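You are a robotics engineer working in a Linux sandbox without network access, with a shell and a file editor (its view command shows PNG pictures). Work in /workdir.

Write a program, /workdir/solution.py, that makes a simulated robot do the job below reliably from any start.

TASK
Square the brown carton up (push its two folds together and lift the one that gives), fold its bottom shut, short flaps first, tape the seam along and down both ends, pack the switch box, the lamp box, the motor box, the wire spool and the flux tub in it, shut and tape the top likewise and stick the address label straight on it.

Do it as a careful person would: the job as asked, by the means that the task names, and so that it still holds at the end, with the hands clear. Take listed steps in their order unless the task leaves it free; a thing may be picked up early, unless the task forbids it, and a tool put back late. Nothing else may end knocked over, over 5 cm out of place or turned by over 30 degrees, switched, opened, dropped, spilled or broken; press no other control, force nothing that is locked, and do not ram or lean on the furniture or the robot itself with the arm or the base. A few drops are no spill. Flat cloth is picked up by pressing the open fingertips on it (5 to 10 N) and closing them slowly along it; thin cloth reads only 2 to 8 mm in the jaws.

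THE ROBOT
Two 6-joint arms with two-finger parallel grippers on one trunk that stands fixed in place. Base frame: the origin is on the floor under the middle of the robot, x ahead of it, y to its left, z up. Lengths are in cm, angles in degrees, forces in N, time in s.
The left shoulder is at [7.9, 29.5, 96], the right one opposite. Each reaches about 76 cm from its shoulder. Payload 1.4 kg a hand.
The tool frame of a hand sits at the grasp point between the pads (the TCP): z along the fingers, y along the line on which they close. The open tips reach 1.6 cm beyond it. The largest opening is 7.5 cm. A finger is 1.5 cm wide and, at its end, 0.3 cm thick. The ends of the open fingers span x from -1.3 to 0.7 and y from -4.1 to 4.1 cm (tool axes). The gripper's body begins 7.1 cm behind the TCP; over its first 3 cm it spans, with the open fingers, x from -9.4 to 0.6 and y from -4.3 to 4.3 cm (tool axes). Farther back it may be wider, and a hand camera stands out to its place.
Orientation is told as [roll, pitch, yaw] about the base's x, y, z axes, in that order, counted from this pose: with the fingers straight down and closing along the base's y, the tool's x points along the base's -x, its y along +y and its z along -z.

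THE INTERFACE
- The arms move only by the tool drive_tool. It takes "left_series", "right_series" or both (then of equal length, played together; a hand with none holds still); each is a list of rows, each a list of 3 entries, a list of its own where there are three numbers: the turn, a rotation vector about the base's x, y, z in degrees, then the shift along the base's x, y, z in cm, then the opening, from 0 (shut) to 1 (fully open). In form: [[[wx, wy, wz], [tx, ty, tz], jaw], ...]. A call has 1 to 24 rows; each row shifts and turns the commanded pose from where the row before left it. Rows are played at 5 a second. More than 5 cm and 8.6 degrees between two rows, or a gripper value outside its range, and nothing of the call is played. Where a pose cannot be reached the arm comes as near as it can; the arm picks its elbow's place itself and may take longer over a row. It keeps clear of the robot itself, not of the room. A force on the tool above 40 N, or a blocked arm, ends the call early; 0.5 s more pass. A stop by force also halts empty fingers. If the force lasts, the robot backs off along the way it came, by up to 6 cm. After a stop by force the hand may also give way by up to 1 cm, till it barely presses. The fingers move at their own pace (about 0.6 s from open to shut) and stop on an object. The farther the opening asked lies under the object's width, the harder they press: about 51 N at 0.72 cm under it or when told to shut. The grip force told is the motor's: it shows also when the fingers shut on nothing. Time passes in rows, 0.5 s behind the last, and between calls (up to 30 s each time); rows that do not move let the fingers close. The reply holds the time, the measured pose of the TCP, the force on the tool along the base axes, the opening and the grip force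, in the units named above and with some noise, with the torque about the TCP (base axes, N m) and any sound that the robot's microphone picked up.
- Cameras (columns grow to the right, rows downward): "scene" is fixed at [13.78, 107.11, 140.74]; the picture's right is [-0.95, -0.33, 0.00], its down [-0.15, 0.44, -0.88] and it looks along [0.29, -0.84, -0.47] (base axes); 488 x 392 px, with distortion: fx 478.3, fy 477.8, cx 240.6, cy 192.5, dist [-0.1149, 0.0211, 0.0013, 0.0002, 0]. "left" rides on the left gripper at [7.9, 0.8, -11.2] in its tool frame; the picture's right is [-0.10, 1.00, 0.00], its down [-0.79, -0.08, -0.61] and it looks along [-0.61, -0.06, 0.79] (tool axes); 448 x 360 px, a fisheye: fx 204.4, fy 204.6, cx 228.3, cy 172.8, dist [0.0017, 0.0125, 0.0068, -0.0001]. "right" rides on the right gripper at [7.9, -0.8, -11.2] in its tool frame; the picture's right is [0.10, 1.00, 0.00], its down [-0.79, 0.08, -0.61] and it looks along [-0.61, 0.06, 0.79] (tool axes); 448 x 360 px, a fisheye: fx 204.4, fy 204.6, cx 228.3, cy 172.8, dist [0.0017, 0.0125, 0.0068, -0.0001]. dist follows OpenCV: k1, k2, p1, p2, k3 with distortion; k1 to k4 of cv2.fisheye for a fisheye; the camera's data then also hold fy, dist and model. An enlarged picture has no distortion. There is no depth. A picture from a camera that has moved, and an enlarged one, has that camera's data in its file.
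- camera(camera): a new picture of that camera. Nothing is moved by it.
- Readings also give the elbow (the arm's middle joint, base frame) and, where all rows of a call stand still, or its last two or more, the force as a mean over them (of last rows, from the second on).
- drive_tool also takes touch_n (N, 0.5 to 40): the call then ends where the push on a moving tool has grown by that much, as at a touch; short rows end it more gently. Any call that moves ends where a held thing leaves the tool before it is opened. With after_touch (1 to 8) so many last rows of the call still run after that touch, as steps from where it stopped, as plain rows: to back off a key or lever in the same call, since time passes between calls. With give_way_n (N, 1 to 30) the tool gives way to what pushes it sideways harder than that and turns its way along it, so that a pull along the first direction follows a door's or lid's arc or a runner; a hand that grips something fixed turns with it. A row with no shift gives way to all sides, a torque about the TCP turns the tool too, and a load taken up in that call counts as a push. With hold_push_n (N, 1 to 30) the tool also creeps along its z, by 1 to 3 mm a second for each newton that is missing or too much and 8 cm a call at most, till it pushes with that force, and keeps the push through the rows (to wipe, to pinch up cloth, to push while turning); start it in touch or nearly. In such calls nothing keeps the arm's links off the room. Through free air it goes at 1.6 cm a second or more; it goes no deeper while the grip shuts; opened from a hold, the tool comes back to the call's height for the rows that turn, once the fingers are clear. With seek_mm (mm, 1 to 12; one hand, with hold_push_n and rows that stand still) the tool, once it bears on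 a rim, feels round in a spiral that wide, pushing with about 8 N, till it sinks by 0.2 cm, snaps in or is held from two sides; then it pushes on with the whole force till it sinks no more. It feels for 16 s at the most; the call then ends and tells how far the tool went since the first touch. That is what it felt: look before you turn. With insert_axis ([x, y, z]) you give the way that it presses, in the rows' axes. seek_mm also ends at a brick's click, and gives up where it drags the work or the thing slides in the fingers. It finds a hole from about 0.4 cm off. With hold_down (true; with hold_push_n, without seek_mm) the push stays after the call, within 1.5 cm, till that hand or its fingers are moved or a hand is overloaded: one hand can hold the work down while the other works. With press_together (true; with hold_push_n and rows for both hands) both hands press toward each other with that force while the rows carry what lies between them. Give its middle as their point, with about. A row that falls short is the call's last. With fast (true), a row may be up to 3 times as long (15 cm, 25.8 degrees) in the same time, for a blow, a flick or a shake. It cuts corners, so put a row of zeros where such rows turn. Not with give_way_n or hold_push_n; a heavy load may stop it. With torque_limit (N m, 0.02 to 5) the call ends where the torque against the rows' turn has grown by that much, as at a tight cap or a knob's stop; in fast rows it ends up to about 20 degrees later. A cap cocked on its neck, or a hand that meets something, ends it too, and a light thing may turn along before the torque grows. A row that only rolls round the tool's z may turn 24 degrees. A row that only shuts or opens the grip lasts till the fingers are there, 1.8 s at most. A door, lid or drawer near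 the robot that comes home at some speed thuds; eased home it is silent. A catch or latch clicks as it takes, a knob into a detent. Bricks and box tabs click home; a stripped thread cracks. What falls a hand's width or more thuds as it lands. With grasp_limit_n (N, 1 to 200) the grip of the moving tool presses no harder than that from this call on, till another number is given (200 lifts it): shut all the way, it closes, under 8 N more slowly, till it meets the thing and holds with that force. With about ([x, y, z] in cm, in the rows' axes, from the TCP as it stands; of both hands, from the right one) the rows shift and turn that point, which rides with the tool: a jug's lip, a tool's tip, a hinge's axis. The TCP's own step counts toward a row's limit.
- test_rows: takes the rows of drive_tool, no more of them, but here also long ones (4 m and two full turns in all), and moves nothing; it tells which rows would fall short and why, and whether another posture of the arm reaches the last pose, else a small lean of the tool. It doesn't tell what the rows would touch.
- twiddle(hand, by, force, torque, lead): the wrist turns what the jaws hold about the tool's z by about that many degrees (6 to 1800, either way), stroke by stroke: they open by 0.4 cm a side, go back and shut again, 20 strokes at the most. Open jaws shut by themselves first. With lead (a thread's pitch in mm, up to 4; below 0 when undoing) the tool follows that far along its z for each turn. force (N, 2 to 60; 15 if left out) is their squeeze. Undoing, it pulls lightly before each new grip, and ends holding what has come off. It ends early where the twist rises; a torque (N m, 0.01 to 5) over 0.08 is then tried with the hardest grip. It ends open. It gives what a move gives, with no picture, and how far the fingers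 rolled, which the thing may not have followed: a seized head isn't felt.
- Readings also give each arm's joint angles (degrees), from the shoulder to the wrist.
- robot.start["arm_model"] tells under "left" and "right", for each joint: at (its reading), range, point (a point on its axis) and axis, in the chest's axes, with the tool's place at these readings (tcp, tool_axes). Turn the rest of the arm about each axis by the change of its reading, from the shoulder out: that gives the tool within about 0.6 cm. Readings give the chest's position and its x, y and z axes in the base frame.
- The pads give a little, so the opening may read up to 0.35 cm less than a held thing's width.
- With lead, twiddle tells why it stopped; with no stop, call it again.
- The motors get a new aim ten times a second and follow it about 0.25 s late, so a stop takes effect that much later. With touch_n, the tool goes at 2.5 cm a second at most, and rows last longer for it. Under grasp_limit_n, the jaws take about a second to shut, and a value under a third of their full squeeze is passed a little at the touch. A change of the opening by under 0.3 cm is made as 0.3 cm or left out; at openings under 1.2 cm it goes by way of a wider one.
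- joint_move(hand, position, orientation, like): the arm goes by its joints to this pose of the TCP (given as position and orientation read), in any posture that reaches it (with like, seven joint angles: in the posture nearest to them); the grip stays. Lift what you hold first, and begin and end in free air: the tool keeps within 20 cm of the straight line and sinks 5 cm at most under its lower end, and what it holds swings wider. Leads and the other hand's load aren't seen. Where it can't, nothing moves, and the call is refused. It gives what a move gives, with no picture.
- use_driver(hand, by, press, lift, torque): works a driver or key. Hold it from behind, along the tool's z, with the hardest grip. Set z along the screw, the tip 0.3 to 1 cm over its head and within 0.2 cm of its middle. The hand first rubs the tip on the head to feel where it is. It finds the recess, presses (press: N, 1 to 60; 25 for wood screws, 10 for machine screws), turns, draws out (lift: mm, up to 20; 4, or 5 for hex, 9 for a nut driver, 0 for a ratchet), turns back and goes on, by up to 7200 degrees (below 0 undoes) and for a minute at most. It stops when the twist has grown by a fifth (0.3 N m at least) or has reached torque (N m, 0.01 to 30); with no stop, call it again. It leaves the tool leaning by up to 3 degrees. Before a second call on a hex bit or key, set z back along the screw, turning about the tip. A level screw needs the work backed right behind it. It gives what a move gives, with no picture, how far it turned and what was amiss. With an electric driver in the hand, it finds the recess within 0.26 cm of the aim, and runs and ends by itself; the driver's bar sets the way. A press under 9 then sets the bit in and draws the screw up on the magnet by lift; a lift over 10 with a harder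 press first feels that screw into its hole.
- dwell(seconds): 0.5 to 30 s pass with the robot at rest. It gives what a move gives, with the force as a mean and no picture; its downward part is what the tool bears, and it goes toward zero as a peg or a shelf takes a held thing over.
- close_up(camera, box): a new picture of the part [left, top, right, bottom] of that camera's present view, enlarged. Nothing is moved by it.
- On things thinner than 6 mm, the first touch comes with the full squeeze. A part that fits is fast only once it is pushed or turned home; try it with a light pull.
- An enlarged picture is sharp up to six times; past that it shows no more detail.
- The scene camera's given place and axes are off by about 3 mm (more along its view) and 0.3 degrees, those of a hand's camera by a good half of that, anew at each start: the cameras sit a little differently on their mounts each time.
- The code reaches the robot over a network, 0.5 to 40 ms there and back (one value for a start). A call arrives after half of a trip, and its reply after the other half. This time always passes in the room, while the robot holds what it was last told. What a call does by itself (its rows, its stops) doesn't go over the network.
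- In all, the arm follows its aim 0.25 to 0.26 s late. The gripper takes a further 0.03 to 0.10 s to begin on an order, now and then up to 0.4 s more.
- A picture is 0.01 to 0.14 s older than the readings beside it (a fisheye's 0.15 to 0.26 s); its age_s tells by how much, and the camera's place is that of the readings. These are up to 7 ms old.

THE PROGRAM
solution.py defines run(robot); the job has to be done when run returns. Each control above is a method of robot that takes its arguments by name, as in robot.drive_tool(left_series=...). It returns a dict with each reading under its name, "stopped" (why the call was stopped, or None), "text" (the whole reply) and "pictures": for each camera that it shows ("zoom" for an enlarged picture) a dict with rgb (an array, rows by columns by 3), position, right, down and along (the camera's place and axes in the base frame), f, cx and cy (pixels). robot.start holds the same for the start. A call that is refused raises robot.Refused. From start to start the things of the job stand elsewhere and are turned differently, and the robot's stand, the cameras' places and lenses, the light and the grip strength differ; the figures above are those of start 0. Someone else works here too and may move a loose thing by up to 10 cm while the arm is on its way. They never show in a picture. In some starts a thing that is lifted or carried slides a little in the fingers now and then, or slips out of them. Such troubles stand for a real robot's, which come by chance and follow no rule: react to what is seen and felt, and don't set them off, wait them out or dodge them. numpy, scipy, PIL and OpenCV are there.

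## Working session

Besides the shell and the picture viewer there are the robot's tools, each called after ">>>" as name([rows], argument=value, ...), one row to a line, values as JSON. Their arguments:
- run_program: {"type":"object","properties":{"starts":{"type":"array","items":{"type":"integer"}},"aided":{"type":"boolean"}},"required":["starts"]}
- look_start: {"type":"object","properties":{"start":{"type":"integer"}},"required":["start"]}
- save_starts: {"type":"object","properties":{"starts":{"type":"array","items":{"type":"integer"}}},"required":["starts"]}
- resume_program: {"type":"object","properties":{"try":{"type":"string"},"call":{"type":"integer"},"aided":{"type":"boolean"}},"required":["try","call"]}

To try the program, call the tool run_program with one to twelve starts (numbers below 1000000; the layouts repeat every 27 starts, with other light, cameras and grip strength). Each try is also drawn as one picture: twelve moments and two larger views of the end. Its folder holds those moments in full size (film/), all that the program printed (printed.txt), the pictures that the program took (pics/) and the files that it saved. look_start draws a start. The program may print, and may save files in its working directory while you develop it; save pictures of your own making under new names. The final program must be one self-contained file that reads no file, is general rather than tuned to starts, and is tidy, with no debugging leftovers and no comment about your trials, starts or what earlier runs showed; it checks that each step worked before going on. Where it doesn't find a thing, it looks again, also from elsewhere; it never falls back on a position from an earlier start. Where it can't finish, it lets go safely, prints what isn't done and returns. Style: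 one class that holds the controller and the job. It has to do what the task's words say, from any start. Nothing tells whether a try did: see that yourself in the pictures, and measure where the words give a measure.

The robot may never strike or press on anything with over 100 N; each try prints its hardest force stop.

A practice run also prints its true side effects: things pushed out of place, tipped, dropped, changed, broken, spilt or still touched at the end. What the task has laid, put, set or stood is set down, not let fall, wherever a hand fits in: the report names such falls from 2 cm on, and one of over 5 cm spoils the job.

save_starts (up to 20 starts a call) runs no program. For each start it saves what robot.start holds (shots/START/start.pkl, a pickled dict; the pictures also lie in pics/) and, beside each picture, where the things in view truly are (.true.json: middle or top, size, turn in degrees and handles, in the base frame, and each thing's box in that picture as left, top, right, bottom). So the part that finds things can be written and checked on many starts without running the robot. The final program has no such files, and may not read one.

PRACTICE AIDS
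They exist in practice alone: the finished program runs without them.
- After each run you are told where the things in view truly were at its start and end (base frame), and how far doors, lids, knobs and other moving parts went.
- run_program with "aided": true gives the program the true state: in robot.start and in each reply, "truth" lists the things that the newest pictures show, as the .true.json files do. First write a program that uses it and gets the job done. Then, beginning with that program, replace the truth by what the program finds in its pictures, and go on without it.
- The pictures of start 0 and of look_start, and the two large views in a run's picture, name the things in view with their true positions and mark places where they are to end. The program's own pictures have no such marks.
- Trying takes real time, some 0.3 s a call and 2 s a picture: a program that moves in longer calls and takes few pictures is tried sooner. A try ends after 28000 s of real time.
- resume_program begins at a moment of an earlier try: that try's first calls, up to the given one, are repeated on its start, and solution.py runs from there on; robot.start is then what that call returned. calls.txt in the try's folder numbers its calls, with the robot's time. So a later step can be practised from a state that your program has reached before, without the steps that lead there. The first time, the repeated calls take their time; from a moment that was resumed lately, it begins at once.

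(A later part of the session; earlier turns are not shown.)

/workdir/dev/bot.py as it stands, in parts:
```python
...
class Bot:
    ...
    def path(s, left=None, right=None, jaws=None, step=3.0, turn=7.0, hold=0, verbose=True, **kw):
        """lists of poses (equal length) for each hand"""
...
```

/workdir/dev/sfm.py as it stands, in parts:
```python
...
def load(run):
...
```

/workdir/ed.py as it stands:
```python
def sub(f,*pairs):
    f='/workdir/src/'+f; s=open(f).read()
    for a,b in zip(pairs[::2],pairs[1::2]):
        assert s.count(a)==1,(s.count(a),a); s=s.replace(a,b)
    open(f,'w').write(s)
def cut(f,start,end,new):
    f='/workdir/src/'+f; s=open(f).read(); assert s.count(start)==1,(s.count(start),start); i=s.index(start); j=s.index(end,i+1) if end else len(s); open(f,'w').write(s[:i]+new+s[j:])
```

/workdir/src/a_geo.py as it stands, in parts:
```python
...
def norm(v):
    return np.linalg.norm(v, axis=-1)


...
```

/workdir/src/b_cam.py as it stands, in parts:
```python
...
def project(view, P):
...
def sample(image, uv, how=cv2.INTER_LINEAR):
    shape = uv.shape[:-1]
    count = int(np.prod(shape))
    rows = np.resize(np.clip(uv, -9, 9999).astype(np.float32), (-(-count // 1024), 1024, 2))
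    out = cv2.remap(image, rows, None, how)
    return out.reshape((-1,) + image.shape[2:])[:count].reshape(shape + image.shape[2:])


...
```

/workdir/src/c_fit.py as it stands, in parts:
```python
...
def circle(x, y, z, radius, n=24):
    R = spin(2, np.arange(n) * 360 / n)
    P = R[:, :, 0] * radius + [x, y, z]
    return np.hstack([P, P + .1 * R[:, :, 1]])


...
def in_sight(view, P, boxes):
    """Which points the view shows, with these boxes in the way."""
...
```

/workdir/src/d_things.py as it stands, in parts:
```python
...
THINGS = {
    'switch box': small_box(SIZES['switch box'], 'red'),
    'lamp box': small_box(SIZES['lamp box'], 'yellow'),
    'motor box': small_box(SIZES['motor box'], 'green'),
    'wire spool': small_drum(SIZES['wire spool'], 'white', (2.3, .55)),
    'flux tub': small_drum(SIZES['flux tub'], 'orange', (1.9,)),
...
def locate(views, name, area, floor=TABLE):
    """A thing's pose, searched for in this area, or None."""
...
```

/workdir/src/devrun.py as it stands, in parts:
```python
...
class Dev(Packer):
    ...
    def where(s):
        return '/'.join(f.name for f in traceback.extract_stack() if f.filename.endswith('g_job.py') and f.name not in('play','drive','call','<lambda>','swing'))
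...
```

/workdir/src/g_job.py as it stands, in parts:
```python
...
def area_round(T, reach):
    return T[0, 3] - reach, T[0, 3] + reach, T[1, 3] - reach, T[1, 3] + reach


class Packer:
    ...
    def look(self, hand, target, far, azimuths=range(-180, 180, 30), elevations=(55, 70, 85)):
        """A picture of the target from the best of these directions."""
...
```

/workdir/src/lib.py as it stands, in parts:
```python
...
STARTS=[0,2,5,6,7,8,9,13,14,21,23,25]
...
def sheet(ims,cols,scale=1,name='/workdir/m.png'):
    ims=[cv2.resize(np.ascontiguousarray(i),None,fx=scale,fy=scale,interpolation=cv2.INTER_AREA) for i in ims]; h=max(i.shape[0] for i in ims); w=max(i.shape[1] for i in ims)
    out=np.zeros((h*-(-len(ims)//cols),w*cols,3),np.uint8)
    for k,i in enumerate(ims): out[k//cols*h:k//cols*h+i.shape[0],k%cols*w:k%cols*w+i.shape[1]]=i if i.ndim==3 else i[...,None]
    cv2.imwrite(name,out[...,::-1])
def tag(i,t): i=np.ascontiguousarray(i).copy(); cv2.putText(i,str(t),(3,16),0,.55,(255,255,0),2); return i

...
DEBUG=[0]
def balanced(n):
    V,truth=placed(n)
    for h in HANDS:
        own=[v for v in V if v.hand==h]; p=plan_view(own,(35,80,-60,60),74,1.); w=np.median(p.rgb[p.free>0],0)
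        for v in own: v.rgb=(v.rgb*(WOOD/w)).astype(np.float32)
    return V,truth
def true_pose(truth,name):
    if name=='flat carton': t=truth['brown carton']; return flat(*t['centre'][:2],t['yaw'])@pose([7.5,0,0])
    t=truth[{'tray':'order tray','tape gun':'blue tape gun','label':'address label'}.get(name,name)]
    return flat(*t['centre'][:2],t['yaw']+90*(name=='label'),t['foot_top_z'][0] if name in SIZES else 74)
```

```bash
cd /workdir; grep -v "roll (" runs/088_start2/log.txt | cut -c1-230; awk '/== 10/{on=1} on' runs/088_start0/log.txt | cut -c1-200 | head -20
```

```text
#0 t0 == 0 finding the things real 0 cpu 0
#60 t83   spots [ 45.5   6.  -90. ] [ 43.   0. -35.] [ 30.3 -21.  -67.5] edge 22.8
#60 t83 == 1 clearing the gun away real 281 cpu 62
#62 t116   found tape gun [ 47.8 -14.1   0.7] off [-0.1  0.1 -0.2] 0.7 1.24
#72 t137 == 2 squaring the carton real 340 cpu 65
#75 t144   found flat carton [ 47.8  13.5 -76.9] off [ 0.3 -0.4 -0. ] 0.1 1.00
#86 t170   found flat carton [ 45.9   5.9 -91.2] off [ 0.  -0.2 -0. ] -0.2 0.99
#112 t228   carton true [ 40.9  14.7 -91.4  -2.3   0.    0.1   0.1   0. ] tilt 0 dz 0.0 lying off [-0.5 -1.4  0.2  7.3  0.  -0.1 -0.1  0. ]
#112 t228 == 3 standing it bottom up real 463 cpu 70
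#115 t246   slow travel stand_up 7s
#118 t248   ! play stand_up/arrive None left hand out of reach, approached as far as the arm can: row 1 (row 1: joint 3, 4 at its end (1 is at the shoulder); short by 0.8 cm and 1.0 degrees)
#127 t264   carton true [ 42.3   0.3 -35.2   3.6   0.    0.1   0.3   1.1] tilt 0 dz 0.0  off [ 0.7 -0.3  0.2 -6.   0.  -0.1 -0.3 -1.1]
#127 t264 == 4 folding the short flaps of the bottom real 512 cpu 77
#153 t307   carton true [ 42.    1.1 -33.    2.5  94.2  94.   -1.4  -1.4] tilt 0 dz 0.0  off [ 0.3 -0.8 -2.2  1.1 -4.2 -4.   1.7  2.5]
#153 t307 == 5 folding the long flaps of the bottom real 568 cpu 79
#171 t333   carton true [ 43.1   1.  -22.7   1.7  92.3  90.2  51.   51.3] tilt 0 dz 0.0  off [ -1.2   0.1 -10.3   0.9   1.9   3.8  -1.   -1.3]
#171 t333 == 6 taping the bottom real 603 cpu 79
#173 t336   found tape gun [ 30.2 -21.3 -67.2] off [ 0.4 -0.2 -0. ] 0.8 1.16
#177 t344   found tape gun [ 30.3 -21.2 -66.5] off [ 0.4 -0.1 -0. ] 1.5 1.15
#177 t344   NOT still there tape gun [('tape gun', np.float64(1.2104233794677763), [np.float64(0.22867746210911058), np.float64(0.12682664999738336)], array([-0.05, -0.09,  0.49, -0.04]))]
#179 t346   found tape gun [ 30.3 -21.2 -66.4] off [ 0.4 -0.  -0.1] 1.6 1.15
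#183 t353   found tape gun [ 30.3 -21.1 -66.5] off [ 0.3 -0.1 -0.1] 1.5 1.16
#183 t353   NOT still there tape gun [('tape gun', np.float64(1.2074817372034756), [np.float64(0.2430230491255459), np.float64(0.1443617301993072)], array([ 0.13, -0.13,  0.54, -0.01]))]
#185 t355   found tape gun [ 30.3 -21.2 -66.6] off [ 0.4 -0.1 -0.1] 1.4 1.16
#226 t436   ! play tape/roll None heard: snap
#240 t466   carton true [ 43.4   0.2 -21.7   2.1  92.2  90.4  90.3  90.1] tilt 0 dz 0.0  off [-0.3  0.7 -1.  -0.4 -2.2 -0.4 -0.3 -0.1]
#240 t466 == 7 tipping it over real 859 cpu 90
#252 t493   carton true [ 42.2  -2.6 -18.4  -2.1  -0.    0.    0.9   1.1] tilt 0 dz 0.0 lying off [ 1.3  3.1 -3.4  2.1  0.   0.  -0.9 -1.1]
#252 t493 == 8 standing it upright real 897 cpu 91
#266 t521   carton true [ 43.1  -0.2 -35.1  -2.1  -0.    0.    0.9  -1.4] tilt 0 dz -0.3  off [-0.1  0.2  0.1  0.   0.   0.  -0.9  1.4]
#266 t521 == 9 opening its top real 937 cpu 92
#282 t547   carton true [ 42.7  -0.  -34.9  -2.1 -39.  -42.1   0.8  -1.4] tilt 0 dz -0.2  off [ 0.4 -0.2 -0.2 -0.  -1.   2.1  0.1  0. ]
#282 t547 == 10 packing the flux tub real 977 cpu 92
#285 t554   found flux tub [47.3 52.9 -0.3] off [ 0.3  0.2 -0.3] 72.7 1.08
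#299 t581 == 11 packing the wire spool real 1031 cpu 94
#302 t586   found wire spool [49.9 45.3 -1.1] off [-0.3 -0.2 -0.1] 71.9 1.25
#315 t612 == 12 packing the switch box real 1080 cpu 95
#318 t618   found switch box [ 41.3  46.9 -70. ] off [0.4 0.4 0.1] -0.0 1.05
#333 t647 == 13 packing the motor box real 1127 cpu 97
#336 t652   found motor box [32.7 48.3 13.9] off [ 0.3 -0.3 -0. ] -0.1 1.02
#350 t682 == 14 packing the lamp box real 1167 cpu 98
#353 t689   found lamp box [34.4 40.7 19.1] off [ 0.3 -0.2  0.1] 0.1 1.21
#357 t695   found lamp box [34.6 40.5 19.8] off [0.2 0.  0.1] 0.8 1.12
#357 t695   NOT still there lamp box [('lamp box', np.float64(1.009152904737113), [np.float64(0.14525238902175), np.float64(0.5821560104688008)], array([ 0.07,  0.05,  1.82, -0.06]))]
#359 t696   found lamp box [34.6 40.4 19.3] off [0.3 0.1 0.1] 0.3 1.11
#363 t701   found lamp box [34.7 40.6 19.7] off [ 0.1 -0.   0.1] 0.7 1.11
#363 t701   NOT still there lamp box [('lamp box', np.float64(1.028027209653831), [np.float64(0.13762725527797426), np.float64(0.5600891411304474)], array([ 0.12,  0.1 ,  1.47, -0.07]))]
#365 t702   found lamp box [34.6 40.5 19.4] off [ 0.3 -0.   0.1] 0.4 1.11
#379 t728 == 15 folding the short flaps of the top real 1230 cpu 102
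#408 t777   carton true [ 42.8   0.  -34.6  -2.1  94.   92.    0.8  -1.5] tilt 0 dz -0.2  off [-0.1 -0.1 -0.3 -0.  -4.  -2.   0.   0.1]
#408 t777 == 16 folding the long flaps of the top real 1316 cpu 106
#426 t804   carton true [ 43.2  -0.3 -32.4  -2.1  93.9  92.   50.6  50.5] tilt 0 dz -0.2  off [-0.4  0.4 -2.2  0.   0.1  0.  -0.6 -0.5]
#426 t804 == 17 taping the top real 1363 cpu 106
#428 t806   found tape gun [ 29.9 -20.7 -67.7] off [ 0.3 -0.1  0. ] 0.3 1.19
#466 t880   ! play tape/roll None heard: snap, rip, snap, rip
#471 t891   ! play tape None heard: snap
#480 t908   carton true [ 43.2  -0.6 -32.6  -2.1  93.8  92.   90.3  90.3] tilt 0 dz -0.2  off [-0.   0.2  0.2 -0.  -3.8 -2.  -0.3 -0.3]
#480 t908 == 18 sticking the label on real 1562 cpu 110
#483 t913   found label [ 49.  -30.9   5.7] off [-0.  -0.1  0.2] 0.7 1.27
#511 t972   carton true [ 43.2  -0.6 -32.5  -2.1  93.8  91.9  90.2  90.3] tilt 0 dz -0.2  off [ 0.   0.1 -0.   0.   0.   0.1  0.1  0. ]
#511 t972 == 19 making room for the gun real 2118 cpu 113
#512 t976   ! play make_room_for_gun/travel stopped in row 13 (right hand): the arm was blocked (hand on something outside); the commanded pose is now the measured one
#512 t976   travel failed right [ 36.65 -10.89  78.61] [ 23.  20. 146. -30.  65. -24.] margin 29 gaps [ 0.89 -1.52]
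#512 t976 FAILED making room for the gun self.bearing(hand, T), self.error[hand]), 3 if len(self.load[hand]) else 4.5)
           ~~~~~~~~~~^^^^^^^^^^^^^^^^^^^^^^^^^^^^^^^^^^^^^^^^^^^^^^^^^^^^^^^^^^^^^^^^^^^^^^^^^^^^^^^^^^^^^^^^^^^^^^^^^^^^^^^^^^^^^^^^^^^^^
  File "/workdir/src/g_job.py", line 173, in swing
    self.play({hand: [aim(T) for T in kept + poses[-1:]]}, step, 1)
    ~~~~~~~~~^^^^^^^^^^^^^^^^^^^^^^^^^^^^^^^^^^^^^^^^^^^^^^^^^^^^^^
  File "/workdir/src/g_job.py", line 143, in play
    raise RuntimeError('an arm was stopped: %s' % (reply['stopped'] or 'out of reach'))
RuntimeError: an arm was stopped: stopped in row 13 (right hand): the arm was blocked (hand on something outside); the commanded pose is now the measured one

#294 t547 == 10 packing the flux tub real 1045 cpu 81
#297 t552   found flux tub [45.7 22.   1.4] off [-0.2 -0.1 -0.2] 89.4 1.07
#305 t565   found flux tub [45.7 21.9 -0.1] off [-0.1 -0.1 -0.4] 87.9 1.21
#305 t565   NOT still there flux tub [('flux tub', np.float64(1.0893872715859678), [np.float64(0.04025003634393215)], array([-0.05, -0.15,  0.97, -0.13]))]
#307 t567   found flux tub [45.6 21.8  0.1] off [-0.  -0.2 -0.2] 88.1 1.16
#311 t574   found flux tub [45.6 21.9 -0.3] off [-0.1 -0.2 -0.2] 87.7 1.14
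#311 t574   NOT still there flux tub [('flux tub', np.float64(1.109253165693014), [np.float64(0.0442344069480896)], array([ 0.02, -0.16, -0.56, -0.07]))]
#317 t579   found flux tub [45.6 21.9 -0.3] off [-0.1 -0.2 -0.3] 87.7 1.22
#321 t585   found flux tub [45.8 21.9  0.8] off [-0.1 -0.  -0.3] 88.8 1.19
#321 t585   NOT still there flux tub [('flux tub', np.float64(1.064263255538233), [np.float64(0.0356625147536397)], array([-0.  , -0.14, -0.03, -0.06]))]
#327 t590   found flux tub [45.7 21.8  0.5] off [-0.  -0.1 -0.4] 88.5 1.23
#335 t601   found flux tub [45.7 21.8 -0.6] off [-0.  -0.1 -0.5] 87.4 1.21
#335 t601   NOT still there flux tub [('flux tub', np.float64(1.089009150956526), [np.float64(0.04357246637344361)], array([-0.05, -0.01, -1.35,  0.  ]))]
#335 t601 FAILED packing the flux tub .py", line 90, in go
    text,step=steps[s.stage]; s.log('==',s.stage,text,'real %.0f cpu %.0f'%(time.time()-s.t0,time.process_time()-s.cpu)); step(); s.stage+=1
                                                                                                                          ~~~~^^
  File "/workdir/src/g_job.py", line 780, in <lambda>
    + [('packing the ' + name, lambda name=name: self.pack(name)) for name in SLOTS] + [(text % 'top', step) for text, step in shutting]
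                                                 ~~~~~~~~~^^^^^^
  File "/workdir/src/g_job.py", line 700, in pack
```

View /workdir/runs/088_start2/film.png

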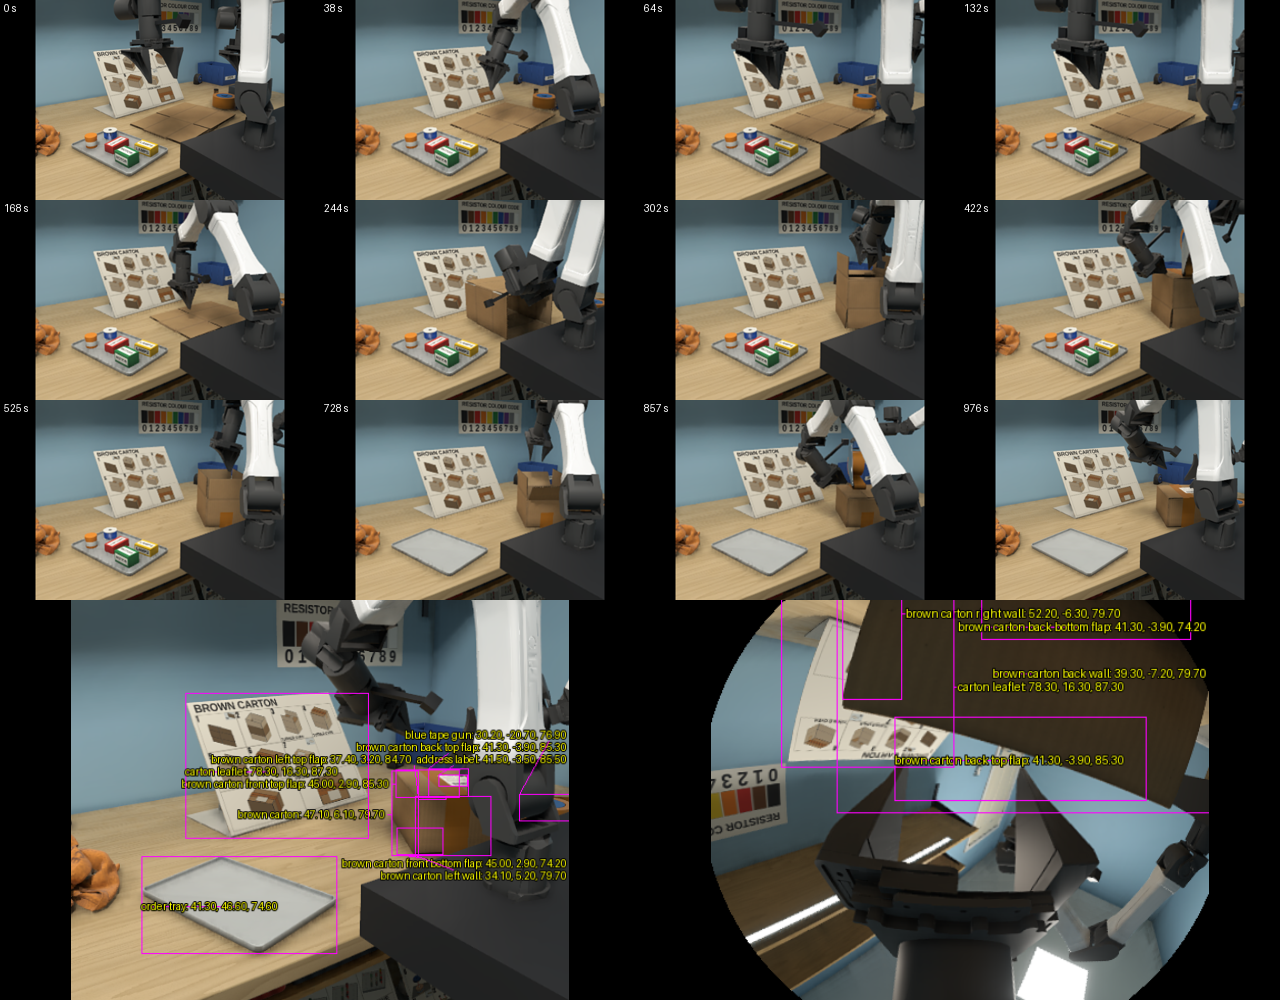

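```bash
cd /workdir; cat src/d_things.py; cat src/lib.py; sed -n 1,75p src/b_cam.py
```

```text
# ---------------------------------------------------------------- the things on the bench

WOOD = np.array([170, 148, 108])
COLOURS = dict(wood=(.13, -.29, 5, .04, .3), card=(.18, -.36, 5, .04, .3), steel=(-.02, -.04, 5.25, .06, .25), white=(-.02, -.05, 5.55, .08, .3),
               dark=(-.05, 0, 4.5, .08, .3), blue=(-.35, .3, 4.75, .15, .4), orange=(.37, -.66, 5, .14, .4), red=(.7, -.1, 4.85, .25, .4),
               yellow=(.11, -.8, 5.15, .16, .4), green=(-.4, -.3, 4.9, .16, .4))


def likeness(rgb, colour):
    """How like a colour these pixels are, from 0 to 1."""
    red, blue, light, tint, shade = COLOURS[colour]
    t = np.log(np.asarray(rgb, np.float32) + 10)
    off = ((t[..., 0] - t[..., 1] - red) ** 2 + (t[..., 2] - t[..., 1] - blue) ** 2) / tint ** 2 + (t.mean(-1) - light) ** 2 / shade ** 2
    return (1 / (1 + off / 2) ** 2).astype(np.float32)


def block(x0, x1, y0, y1, z0, z1):
    return pose([(x0 + x1) / 2, (y0 + y1) / 2, (z0 + z1) / 2]), np.abs([x1 - x0, y1 - y0, z1 - z0]) / 2


def placed_blocks(T, blocks):
    return [(T @ B, half) for B, half in blocks]


def patch(x0, x1, y0, y1, z):
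    return grid(np.linspace(x0, x1, 7), np.linspace(y0, y1, 7), [z])


def thing(level, lines, patches, blocks, yaws, step, least):
    """How a thing looks (edges and coloured patches), the room it takes, and how to search for it; z counts from its foot."""
    return SimpleNamespace(level=level, lines=np.vstack(lines), patches=patches, blocks=blocks, yaws=yaws, step=step, least=least)


def small_box(size, colour):
    x, y, z = size[0] / 2, size[1] / 2, size[2]
    lines = [oblong(-x, x, -y, y, z, .5), oblong(-.9 * x, .9 * x, -.6 * y, .6 * y, z)]
    patches = [(colour, oblong(-x + .2, x - .2, -y + .35, y - .35, z, .5)[:, :3]), ('white', oblong(-.8 * x, .8 * x, -.45 * y, .45 * y, z)[:, :3])]
    return thing(z, lines, patches, [block(-x, x, -y, y, 0, z)], np.arange(-90, 90, 6), .15, .55)


def small_drum(size, colour, rings):
    r, z = size[0] / 2, size[2]
    return thing(z, [circle(0, 0, z, k) for k in rings], [(colour, circle(0, 0, z, .7 * r)[:, :3])], [block(-r, r, -r, r, 0, z)], [0], .15, .55)


SIZES = {'switch box': (7, 3.6, 2.4), 'lamp box': (6, 3.8, 2.6), 'motor box': (5.6, 4, 3.4), 'wire spool': (4.6, 4.6, 2.8), 'flux tub': (3.8, 3.8, 3.8)}
BOARD_FACE = turn(1, -54)
THINGS = {
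    'switch box': small_box(SIZES['switch box'], 'red'),
    'lamp box': small_box(SIZES['lamp box'], 'yellow'),
    'motor box': small_box(SIZES['motor box'], 'green'),
    'wire spool': small_drum(SIZES['wire spool'], 'white', (2.3, .55)),
    'flux tub': small_drum(SIZES['flux tub'], 'orange', (1.9,)),
    'flat carton': thing(.9, [oblong(-2.7, 17.8, y * 5.6, y * 13.1, 1, 1.5) for y in (-1, 1)] + [oblong(-17.7, -3.35, y * 5.2, y * 12.8, .8, 1.5) for y in (-1, 1)]
                         + [line([x, y * 5.6, 1.1], [x, y * 12.7, 1.1], 12) for x in (-3.35, -2.7) for y in (-1, 1)]
                         + [line([x, -5.5, .6], [x, 5.5, .6], 8) for x in (-18, 18)],
                         [('card', patch(-16, 16, -11, 11, .7))], [block(-18, 18, -13.1, 13.1, 0, 1.2)], np.arange(-180, 180, 3), .3, .4),
    'tray': thing(1, [oblong(-8.5, 8.5, -13, 13, 1.2)], [('steel', oblong(-7.5, 7.5, -12, 12, .6)[:, :3])], [block(-8.5, 8.5, -13, 13, 0, 1.2)],
                  np.arange(-180, 0, 4), .3, .4),
    'tape gun': thing(5.2, [circle(3.6, 1, 5.45, 5.4, 30), circle(3.6, 1, 5.45, 3.75), oblong(-15.35, -2.35, -2.8, -.6, 4.4, .7), circle(13.8, -4.9, 5.4, 1.3, 8)],
                      [('blue', np.vstack([patch(2, 5, -.5, 2.5, 5.4), patch(-14, -3, -2, -1.4, 4.4)])), ('orange', circle(3.6, 1, 5.4, 4.6)[:, :3])],
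                      [block(-15.4, -2, -3.1, -.3, 0, 4.6), block(-2, 9, -4.5, 6.4, 0, 5.8), block(9, 15.4, -6.3, 1, 0, 5.8)], np.arange(-180, 180, 4), .3, .45),
    'label': thing(7.5, [oblong(-4.5, 4.5, -2.8, 2.8, 7.5, .5), oblong(-1.3, 9.3, -5.9, 5.9, 7.5, 2)],
                   [('white', oblong(-4.2, 4.2, -2.5, 2.5, 7.5)[:, :3]), ('dark', outline([(0, 4.5, 7.5), (7, 4.5, 7.5), (7, -4.5, 7.5), (0, -4.5, 7.5)], 1, False)[:, :3])],
                   [block(-2.1, 9.7, -6, 6, 0, 7.5)], np.arange(-180, 180, 4), .25, .45),
    'board': thing(.2, [line([0, -21, .2], [0, 21, .2], 40)], [('steel', patch(.6, 2.5, -20, 20, .2)), ('wood', patch(-1.5, -.6, -20, 20, .2))],
                   [(BOARD_FACE @ pose([15, 0, -2]), np.array([15, 21.5, 2.2]))], np.arange(-45, 46, 3), .3, .3)}


def search(plan, kind):
    """The place and turn at which a thing fits a plan view best."""
    layers = [edges(plan, 1)[..., 0], edges(plan, 1)[..., 1]] + [likeness(plan.rgb, colour) * plan.free for colour, _ in kind.patches]
    layers, best = [np.ascontiguousarray(layer, np.float32) for layer in layers], (-9, None)
    reach = int(norm(kind.lines[:, :2]).max() / plan.step) + 3
    for yaw in kind.yaws:
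        R = spin(2, yaw)[:2, :2]
        d = unit(kind.lines[:, 3:5] - kind.lines[:, :2]) @ R.T
        marks = [(kind.lines, d[:, 1] ** 2 - d[:, 0] ** 2), (kind.lines, 2 * d[:, 0] * d[:, 1])] + [(P, .7) for _, P in kind.patches]
        score = 0
        for layer, (P, weight) in zip(layers, marks):
            kernel = np.zeros((2 * reach + 1,) * 2, np.float32)
            np.add.at(kernel, tuple(np.round(P[:, :2] @ R.T / plan.step + reach).astype(int).T), weight / len(P))
            score = score + cv2.filter2D(layer, -1, kernel, borderType=cv2.BORDER_CONSTANT)
        at = np.unravel_index(score.argmax(), score.shape)
        if score[at] > best[0]:
            best = score[at], [*(plan.corner[:2] + np.array(at) * plan.step), yaw]
    return best[1]


def locate(views, name, area, floor=TABLE):
    """A thing's pose, searched for in this area, or None."""
    kind = THINGS[name]
    guess = search(plan_view(views, area, floor + kind.level, kind.step), kind)
    near = sorted(views, key=lambda v: norm(v.T[:3, 3] - [*guess[:2], floor]))
    near = [v for v in near if in_sight(v, app(flat(*guess, floor), kind.lines[:, :3]), []).mean() > .5][:8]
    if not near:
        return None
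    best, score = fit(near, lambda g: carried(flat(*g.T), kind.lines), [*guess, floor], [.4, .4, 2.5, .15], blurs=(.3, .15, 0, 0))
    T, shown = flat(*best), []
    for colour, P in kind.patches:
        P = app(T, P)
        shown.append(np.concatenate([likeness(sample(v.rgb, project(v, P)), colour)[in_sight(v, P, [])] for v in near] + [[0]]).mean())
    if DEBUG: DEBUG.append((name, score, shown, best - [*guess, floor]))
    return T if score > kind.least and min(shown) > .15 else None


def bench_edges(views):
    """The x of the bench's front edge and the y of its right end."""
    plan = plan_view(views, (10, 60, -100, 50), TABLE, .4)
    wood = (likeness(plan.rgb, 'wood') + likeness(plan.rgb, 'card') > .1) * plan.free
    front = np.argmax(np.cumsum(.35 - wood.sum(1) / (plan.free.sum(1) + 1)))
    end = np.argmax(np.cumsum(.35 - wood[front:].sum(0) / (plan.free[front:].sum(0) + 1)))
    return plan.corner[:2] + plan.step * np.array([front, end])
import pickle, json, sys, time, glob, os
for f in sorted(glob.glob('/workdir/src/[a-g]_*.py')): exec(compile(open(f).read(), f, 'exec'))
np.set_printoptions(precision=2, suppress=True, linewidth=220)
STARTS=[0,2,5,6,7,8,9,13,14,21,23,25]
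def survey(n):
    log,sc,truth=pickle.load(open('/workdir/runs/076_start%d/cal.pkl'%n,'rb')); V=[]
    for h,q,T,cmd,pic,F in log:
        q=joints(h,T)[0]; v=make_view(pic,h,T,q); P,r=arm_balls(h,q,hand_balls(h,0)); v.free=free_pixels(v,P,r); V.append(v)
    return V,truth
def sheet(ims,cols,scale=1,name='/workdir/m.png'):
    ims=[cv2.resize(np.ascontiguousarray(i),None,fx=scale,fy=scale,interpolation=cv2.INTER_AREA) for i in ims]; h=max(i.shape[0] for i in ims); w=max(i.shape[1] for i in ims)
    out=np.zeros((h*-(-len(ims)//cols),w*cols,3),np.uint8)
    for k,i in enumerate(ims): out[k//cols*h:k//cols*h+i.shape[0],k%cols*w:k%cols*w+i.shape[1]]=i if i.ndim==3 else i[...,None]
    cv2.imwrite(name,out[...,::-1])
def tag(i,t): i=np.ascontiguousarray(i).copy(); cv2.putText(i,str(t),(3,16),0,.55,(255,255,0),2); return i

def placed(n):
    V,truth=survey(n); place_views(V,pickle.load(open('/workdir/runs/076_start%d/err.pkl'%n,'rb'))); return V,truth
DEBUG=[0]
def balanced(n):
    V,truth=placed(n)
    for h in HANDS:
        own=[v for v in V if v.hand==h]; p=plan_view(own,(35,80,-60,60),74,1.); w=np.median(p.rgb[p.free>0],0)
        for v in own: v.rgb=(v.rgb*(WOOD/w)).astype(np.float32)
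    return V,truth
def true_pose(truth,name):
    if name=='flat carton': t=truth['brown carton']; return flat(*t['centre'][:2],t['yaw'])@pose([7.5,0,0])
    t=truth[{'tray':'order tray','tape gun':'blue tape gun','label':'address label'}.get(name,name)]
    return flat(*t['centre'][:2],t['yaw']+90*(name=='label'),t['foot_top_z'][0] if name in SIZES else 74)


# ---------------------------------------------------------------- pictures

def make_view(picture, hand, T, q):
    """A hand camera's picture, taken with the tool read at T."""
    u, _, v = np.linalg.svd(np.column_stack([picture['right'], picture['down'], picture['along']]))
    return SimpleNamespace(
        hand=hand, q=q, rgb=np.asarray(picture['rgb']), mount=inv(T) @ pose(picture['position'], u @ v), T=pose(picture['position'], u @ v),
        f=np.array([picture['f'], picture.get('fy', picture['f'])]), centre=np.array([picture['cx'], picture['cy']]),
        dist=picture['dist'] if picture.get('model') == 'fisheye' else None, free=None)


def project(view, P):
    if isinstance(view.dist, str):
        return ((P - view.corner) / view.step)[..., 1::-1]
    p = (P - view.T[:3, 3]) @ view.T[:3, :3]
    if view.dist is None:
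        return p[..., :2] / np.maximum(p[..., 2:], 1e-3) * view.f + view.centre
    r = norm(p[..., :2]) + 1e-9
    t = np.arctan2(r, p[..., 2])
    return p[..., :2] * (t * np.polyval([*view.dist[3::-1], 1], t * t) / r)[..., None] * view.f + view.centre


def sample(image, uv, how=cv2.INTER_LINEAR):
    shape = uv.shape[:-1]
    count = int(np.prod(shape))
    rows = np.resize(np.clip(uv, -9, 9999).astype(np.float32), (-(-count // 1024), 1024, 2))
    out = cv2.remap(image, rows, None, how)
    return out.reshape((-1,) + image.shape[2:])[:count].reshape(shape + image.shape[2:])


def free_pixels(view, centres, radii):
    """Where the picture shows the room, and not these balls or the lens's dark rim."""
    hidden = np.zeros(view.rgb.shape[:2], np.uint8)
    rays = centres - view.T[:3, 3]
    ring = unit(spin(2, np.arange(0, 360, 30))[:, :, 0])
    for c, r, ray in zip(centres, radii, rays):
        if norm(ray) > r + 1 and unit(ray) @ view.T[:3, 2] > .1:
            outline = project(view, c + (r * 1.1 + .15 + .3 * (.5 < r < 1.3)) * ring @ zy(ray, view.T[:3, 0] + .01).T)
            cv2.fillConvexPoly(hidden, np.clip(outline, -5000, 5000).astype(np.int32), 1)
    hidden = cv2.morphologyEx(hidden, cv2.MORPH_CLOSE, cv2.getStructuringElement(cv2.MORPH_ELLIPSE, (25, 25)))
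    if view.dist is not None:
        v, u = np.indices(hidden.shape)
        hidden[np.hypot((u - view.centre[0]) / view.f[0], (v - view.centre[1]) / view.f[1]) > 1.08] = 1
    hidden[[0, -1]] = hidden[:, [0, -1]] = 1
    return 1 - cv2.dilate(hidden, np.ones((3, 3), np.uint8))


def plan_points(x0, x1, y0, y1, z, step):
    """The places of the pixels of a plan view: rows along x, columns along y."""
    return np.stack(np.broadcast_arrays(np.arange(x0, x1, step)[:, None], np.arange(y0, y1, step), z), -1)


# ---------------------------------------------------------------- how the arms differ from their readings

# A hand's errors: 6 joint offsets, 3 of the stand, 6 of the camera's mount, 6 of the joints' give under the arm's weight.
ERROR_SIZES = np.array([.4, .2, .3, 3, 1.5, 2] + [.09, .11, .09] + [.11, .11, .18, .12, .12, .12] + [.001, .012, .012, .05, .04, .001])
SAG = np.array([0, .049, .072, .28, .57, 0])
PLAY = np.array([0, .064, .051, .08, .07, 0])


def joint_error(hand, Q, error):
    weight = own_weight(hand, Q)
    return error[:6] + (SAG + error[15:]) * weight + PLAY * np.tanh(weight / .05)


def stand_error(hand, error):
    """The readings are about right in the middle of the arm's range."""
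    T = pose([43, 28 * SIDE[hand], 83.5], DOWN)
    q = joints(hand, T)[0]
    return (T - tool_at(hand, q + joint_error(hand, q, error)))[:3, 3] + error[6:9] + [.05, 0, .15]


def true_tool(hand, Q, error):
```

```bash
cd /workdir; export OMP_NUM_THREADS=1 OPENBLAS_NUM_THREADS=1; cat >> src/lib.py <<'E'
def logged(*runs):
    out=[]
    for r in runs:
        for f in sorted(glob.glob('/workdir/runs/%s/views.pkl'%(r if '_' in r else r+'_start*'))):
            for d in pickle.load(open(f,'rb')):
                d=SimpleNamespace(**d); d.run=f.split('/')[-2]; d.view.pic=d.view.rgb; d.view.rgb=d.view.rgb.astype(np.float32)*1.3; d.view.__dict__.pop('fields',0); out.append(d)
    return out
def shown(v): return np.clip(v.rgb,0,255).astype(np.uint8)
def draw(im,v,P,c=(0,255,0),k=1):
    for u in project(v,P[...,:3].reshape(-1,3))*k+(k-1)/2: cv2.circle(im,tuple(int(round(a)) for a in np.clip(u,-9,9999)),1 if k>1 else 0,c,-1)
    return im
E
cat > t1.py <<'E'
import sys; sys.path.insert(0,'src')
from lib import *
D=logged('088'); ims=[]
for run,st in (('088_start0',10),('088_start13',10),('088_start2',6),('088_start2',14)):
    ds=[d for d in D if d.run==run and d.stage==st]; a=[d for d in ds if d.where.endswith('still_there/see')or d.where.endswith('still_there')][:1]
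    for d in ds[:1]+a: ims.append(tag(shown(d.view),run[4:]+' '+d.where[-22:]))
sheet(ims,4,.8)
E
python t1.py
```

```text
(no output)
```

View /workdir/m.png

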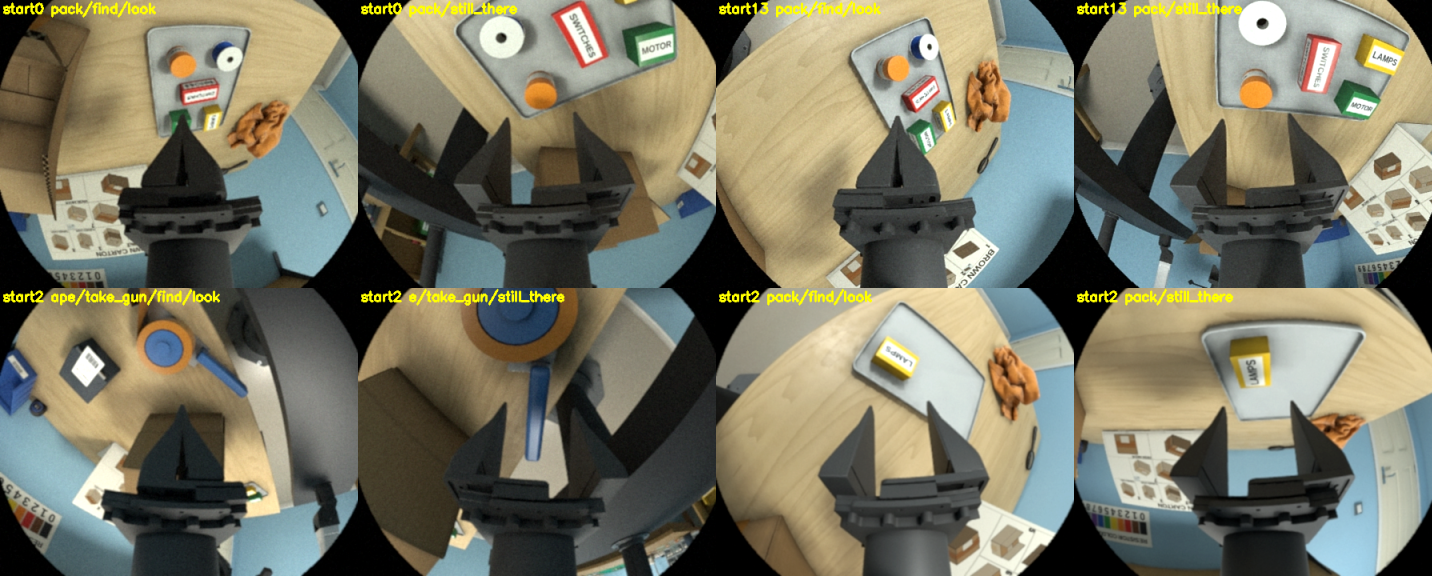

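```bash
cd /workdir; export OMP_NUM_THREADS=1 OPENBLAS_NUM_THREADS=1; cat > t2.py <<'E'
import sys; sys.path.insert(0,'src')
from lib import *
from collections import defaultdict
S=defaultdict(list)
def add(V,name,T,kind):
    for v in V:
        if norm(v.T[:3,3]-T[:3,3])>45: continue
        for c,P in THINGS[name].patches:
            P=app(T,P); ok=in_sight(v,P,[])
            if ok.mean()<.7: continue
            t=np.log(sample(v.rgb,project(v,P))[ok]+10); S[name,c,kind].append(np.median(np.c_[t[:,0]-t[:,1],t[:,2]-t[:,1],t.mean(1)],0))
for d in logged('088'):
    if 'find' in d.where or 'still' in d.where:
        name=list(SLOTS)[d.stage-10] if 10<=d.stage<15 else 'tape gun' if 'gun' in d.where else 'label' if 'label' in d.where else 'flat carton'
        if name not in d.places: continue
        T=locate([d.view],name,area_round(d.places[name],norm(THINGS[name].lines[:,:2]).max()+3),d.places[name][2,3])
        add([d.view],name,d.places[name] if T is None else T,'hover' if d.where.endswith('still_there') else 'look')
for n in STARTS[::2]:
    V,truth=balanced(n)
    for name in THINGS:
        if name not in('board','tray'): add(V,name,true_pose(truth,name),'survey')
for k in sorted(S): a=np.array(S[k]); print(k,len(a),*np.percentile(a,[8,50,92],axis=0).T)
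E
python t2.py
```

```text
('flat carton', 'card', 'look') 12 [0.16 0.17 0.18] [-0.37 -0.34 -0.33] [4.81 4.87 4.92]
('flat carton', 'card', 'survey') 54 [0.17 0.18 0.19] [-0.38 -0.36 -0.35] [4.84 4.97 5.04]
('flux tub', 'orange', 'hover') 21 [0.42 0.44 0.46] [-1.05 -1.02 -0.98] [4.81 4.94 4.98]
('flux tub', 'orange', 'look') 65 [0.4  0.41 0.43] [-0.96 -0.89 -0.8 ] [4.92 5.01 5.07]
('flux tub', 'orange', 'survey') 55 [0.35 0.4  0.46] [-0.91 -0.77 -0.56] [4.75 5.   5.11]
('label', 'dark', 'look') 1 [-0.06 -0.06 -0.06] [0.01 0.01 0.01] [4.54 4.54 4.54]
('label', 'dark', 'survey') 33 [-0.08 -0.06 -0.04] [-0.02  0.01  0.02] [4.2  4.44 4.56]
('label', 'white', 'look') 1 [-0.01 -0.01 -0.01] [-0.06 -0.06 -0.06] [5.4 5.4 5.4]
('label', 'white', 'survey') 36 [-0.03 -0.02 -0.01] [-0.08 -0.06 -0.03] [5.24 5.52 5.6 ]
('lamp box', 'white', 'hover') 3 [-0.02 -0.02 -0.01] [-0.08 -0.06 -0.05] [5.31 5.33 5.38]
('lamp box', 'white', 'look') 5 [-0.02 -0.02 -0.02] [-0.05 -0.05 -0.04] [5.61 5.66 5.69]
('lamp box', 'white', 'survey') 39 [-0.02 -0.    0.02] [-0.2  -0.13 -0.07] [5.4  5.53 5.6 ]
('lamp box', 'yellow', 'hover') 3 [0.16 0.16 0.16] [-1.1  -1.07 -1.06] [4.89 4.95 4.95]
('lamp box', 'yellow', 'look') 5 [0.12 0.13 0.14] [-0.81 -0.75 -0.72] [5.15 5.2  5.26]
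('lamp box', 'yellow', 'survey') 39 [0.06 0.1  0.14] [-0.88 -0.65 -0.43] [5.04 5.19 5.3 ]
('motor box', 'green', 'hover') 1 [-0.36 -0.36 -0.36] [-0.28 -0.28 -0.28] [4.91 4.91 4.91]
('motor box', 'green', 'look') 1 [-0.25 -0.25 -0.25] [-0.18 -0.18 -0.18] [5.28 5.28 5.28]
('motor box', 'green', 'survey') 48 [-0.54 -0.31 -0.13] [-0.42 -0.29 -0.21] [4.62 4.91 5.17]
('motor box', 'white', 'hover') 1 [-0.04 -0.04 -0.04] [-0.04 -0.04 -0.04] [5.49 5.49 5.49]
('motor box', 'white', 'look') 1 [-0.03 -0.03 -0.03] [0.01 0.01 0.01] [5.71 5.71 5.71]
('motor box', 'white', 'survey') 48 [-0.1  -0.06 -0.03] [-0.13 -0.08 -0.05] [5.35 5.52 5.59]
('switch box', 'red', 'hover') 1 [1.2 1.2 1.2] [-0.15 -0.15 -0.15] [4.6 4.6 4.6]
('switch box', 'red', 'look') 1 [0.93 0.93 0.93] [-0.08 -0.08 -0.08] [4.8 4.8 4.8]
('switch box', 'red', 'survey') 53 [0.32 0.68 1.  ] [-0.13 -0.09 -0.06] [4.49 4.86 5.17]
('switch box', 'white', 'hover') 1 [-0.02 -0.02 -0.02] [-0.02 -0.02 -0.02] [5.63 5.63 5.63]
('switch box', 'white', 'look') 1 [0. 0. 0.] [-0.01 -0.01 -0.01] [5.66 5.66 5.66]
('switch box', 'white', 'survey') 54 [-0.02  0.04  0.12] [-0.08 -0.04 -0.03] [5.3  5.53 5.66]
('tape gun', 'blue', 'hover') 16 [-0.46 -0.4  -0.35] [0.3  0.32 0.35] [4.29 4.35 4.8 ]
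('tape gun', 'blue', 'look') 19 [-0.5  -0.34 -0.3 ] [0.29 0.31 0.36] [4.29 4.77 4.9 ]
('tape gun', 'blue', 'survey') 52 [-0.48 -0.36 -0.25] [0.24 0.31 0.36] [4.51 4.73 4.89]
('tape gun', 'orange', 'look') 19 [0.33 0.36 0.38] [-0.75 -0.65 -0.56] [4.42 4.81 4.98]
('tape gun', 'orange', 'survey') 56 [0.3  0.35 0.39] [-0.77 -0.64 -0.47] [4.61 4.82 4.97]
('wire spool', 'white', 'hover') 1 [-0.03 -0.03 -0.03] [-0.04 -0.04 -0.04] [5.53 5.53 5.53]
('wire spool', 'white', 'look') 1 [-0.02 -0.02 -0.02] [-0.04 -0.04 -0.04] [5.65 5.65 5.65]
('wire spool', 'white', 'survey') 48 [-0.03 -0.02 -0.01] [-0.08 -0.05 -0.04] [5.34 5.55 5.65]
```

```bash
cd /workdir; export OMP_NUM_THREADS=1 OPENBLAS_NUM_THREADS=1; python - <<'E'
from ed import *
cut('d_things.py','COLOURS = dict','def block','''# Red and blue against green and the lightness, as logarithms; the spread of tint and of lightness; how much richer it may look.
COLOURS = dict(wood=(.13, -.29, 5, .04, .3, 1), card=(.18, -.36, 5, .04, .3, 1), steel=(-.02, -.04, 5.25, .06, .25, 1),
               white=(-.02, -.05, 5.55, .08, .35, 2), dark=(-.05, 0, 4.4, .08, .35, 1), blue=(-.33, .29, 4.6, .15, .5, 1.4),
               orange=(.33, -.68, 4.8, .14, .55, 1.5), red=(.6, -.09, 4.85, .22, .45, 2), yellow=(.11, -.7, 5.1, .15, .45, 1.6),
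               green=(-.3, -.24, 4.95, .15, .5, 1.8))


def likeness(rgb, colour):
    """How like a colour these pixels are, from 0 to 1."""
    red, blue, light, tint, shade, richer = COLOURS[colour]
    t = np.log(np.asarray(rgb, np.float32) + 10)
    r, b = t[..., 0] - t[..., 1], t[..., 2] - t[..., 1]
    rich = np.clip((r * red + b * blue) / (red ** 2 + blue ** 2), 1, richer)
    off = ((r - rich * red) ** 2 + (b - rich * blue) ** 2) / tint ** 2 + (t.mean(-1) - light) ** 2 / shade ** 2
    return (1 / (1 + off / 2) ** 2).astype(np.float32)


''')
E
cat > t3.py <<'E'
import sys; sys.path.insert(0,'src')
from lib import *
from collections import defaultdict
S=defaultdict(list)
for d in logged('088'):
    if 'find' in d.where or 'still' in d.where:
        name=list(SLOTS)[d.stage-10] if 10<=d.stage<15 else 'tape gun' if 'gun' in d.where else 'label' if 'label' in d.where else 'flat carton'
        T=locate([d.view],name,area_round(d.places[name],norm(THINGS[name].lines[:,:2]).max()+(3 if d.where.endswith('still_there') else 14)),d.places[name][2,3])
        try: e=norm((T-true_pose(d.truth,name))[:2,3])
        except Exception: e=np.nan
        S[name,d.where.endswith('still_there')].append((DEBUG[-1][1],min(DEBUG[-1][2]),e))
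for k in sorted(S): a=np.array(S[k]); print(k,len(a),a[:,:2].min(0),np.nanmax(a[:,2]),np.isnan(a[:,2]).sum())
for n in STARTS:
    V,truth=balanced(n); o=[]
    for name in THINGS:
        if name in('board','tray'): continue
        Tt=true_pose(truth,name); T=locate(V,name,area_round(Tt,24),Tt[2,3]); o.append('%s %.2f/%.2f/%.1f'%(name[:4],DEBUG[-1][1],min(DEBUG[-1][2]),99 if T is None else norm((T-Tt)[:2,3])))
    print(n,*o)
E
time python t3.py
```

```text
('flat carton', False) 12 [0.93 0.33] 0.6537931943335625 0
('flux tub', False) 65 [1.07 0.7 ] 0.413201684529514 0
('flux tub', True) 21 [1.03 0.69] 0.2247189252936309 0
('label', False) 1 [1.27 0.7 ] 0.12876116940664853 0
('lamp box', False) 5 [1.11 0.54] 0.3676027956634651 0
('lamp box', True) 3 [1.01 0.34] 0.13195164849494365 0
('motor box', False) 1 [1.02 0.44] 0.43015721770688065 0
('motor box', True) 1 [1.26 0.61] 0.10493371173733333 0
('switch box', False) 1 [1.05 0.57] 0.5011557984297202 0
('switch box', True) 1 [1.14 0.68] 0.28597926752792635 0
('tape gun', False) 19 [1.15 0.41] 0.444499697927284 0
('tape gun', True) 16 [1.12 0.34] 0.4634479099709593 0
('wire spool', False) 1 [1.25 0.85] 0.31491561195266055 0
('wire spool', True) 1 [1.38 0.93] 0.2599045945949793 0
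0 swit 1.01/0.45/0.2 lamp 0.97/0.38/0.1 moto 0.96/0.57/0.1 wire 1.38/0.83/0.1 flux 1.13/0.83/0.2 flat 0.86/0.73/0.1 tape 1.14/0.59/0.1 labe 1.09/0.73/0.1
2 swit 1.06/0.49/0.2 lamp 1.14/0.63/0.2 moto 0.89/0.43/0.2 wire 1.34/0.88/0.1 flux 1.10/0.79/0.2 flat 0.87/0.60/0.3 tape 1.16/0.65/0.0 labe 1.05/0.72/0.1
5 swit 1.13/0.62/0.2 lamp 1.15/0.67/0.2 moto 1.05/0.64/0.2 wire 1.63/0.87/0.1 flux 1.21/0.69/0.2 flat 0.93/0.68/0.2 tape 1.23/0.63/0.1 labe 1.20/0.69/0.1
6 swit 1.19/0.58/0.1 lamp 1.07/0.50/0.1 moto 1.08/0.48/0.1 wire 1.55/0.89/0.1 flux 1.24/0.77/0.1 flat 0.95/0.63/0.2 tape 1.20/0.61/0.1 labe 1.32/0.74/0.1
7 swit 1.16/0.59/0.0 lamp 1.12/0.54/0.1 moto 1.00/0.66/0.0 wire 1.46/0.87/0.0 flux 1.15/0.66/0.0 flat 0.89/0.64/0.3 tape 1.28/0.73/0.1 labe 1.32/0.72/0.1
8 swit 1.13/0.52/0.2 lamp 1.04/0.56/0.3 moto 1.01/0.62/0.2 wire 0.91/0.74/0.3 flux 1.11/0.64/0.2 flat 0.79/0.65/0.2 tape 1.16/0.61/0.1 labe 1.30/0.69/0.1
9 swit 1.04/0.44/0.1 lamp 1.02/0.57/0.1 moto 0.99/0.53/0.0 wire 1.53/0.93/0.1 flux 1.20/0.74/0.1 flat 0.99/0.68/0.2 tape 1.25/0.66/0.2 labe 1.34/0.67/0.1
13 swit 1.05/0.48/0.1 lamp 1.01/0.39/0.1 moto 1.03/0.52/0.1 wire 1.43/0.86/0.2 flux 1.20/0.74/0.2 flat 0.85/0.60/0.1 tape 1.13/0.69/0.1 labe 1.10/0.68/0.1
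14 swit 1.23/0.82/0.1 lamp 1.19/0.62/0.1 moto 1.20/0.56/0.1 wire 1.39/0.94/0.1 flux 1.30/0.66/0.1 flat 0.94/0.74/0.3 tape 1.19/0.68/0.1 labe 1.33/0.82/0.0
21 swit 1.14/0.53/0.1 lamp 0.82/0.37/0.1 moto 0.97/0.52/0.1 wire 1.54/0.91/0.1 flux 1.28/0.74/0.0 flat 0.91/0.71/0.1 tape 1.24/0.64/0.1 labe 1.27/0.69/0.2
23 swit 0.98/0.44/0.2 lamp 0.96/0.35/0.2 moto 0.97/0.61/0.3 wire 1.29/0.95/0.2 flux 1.21/0.80/0.2 flat 0.85/0.73/0.2 tape 1.22/0.79/0.2 labe 1.11/0.70/0.3
25 swit 1.05/0.52/0.2 lamp 0.99/0.50/0.2 moto 0.99/0.58/0.1 wire 1.33/0.93/0.2 flux 1.23/0.80/0.1 flat 0.82/0.65/0.2 tape 1.21/0.64/0.1 labe 1.18/0.68/0.2
real	3m3.234s
user	3m3.038s
sys	0m2.404s
```

```bash
cd /workdir; export OMP_NUM_THREADS=1 OPENBLAS_NUM_THREADS=1; cat > t1.py <<'E'
import sys; sys.path.insert(0,'src')
from lib import *
D=logged('088_start2'); ims=[]
for d in D:
    if 'carton_views' in d.where: ims.append(tag(shown(d.view),'%d %s'%(d.stage,d.view.hand)))
sheet(ims,6,.6)
E
python t1.py
```

```text
(no output)
```

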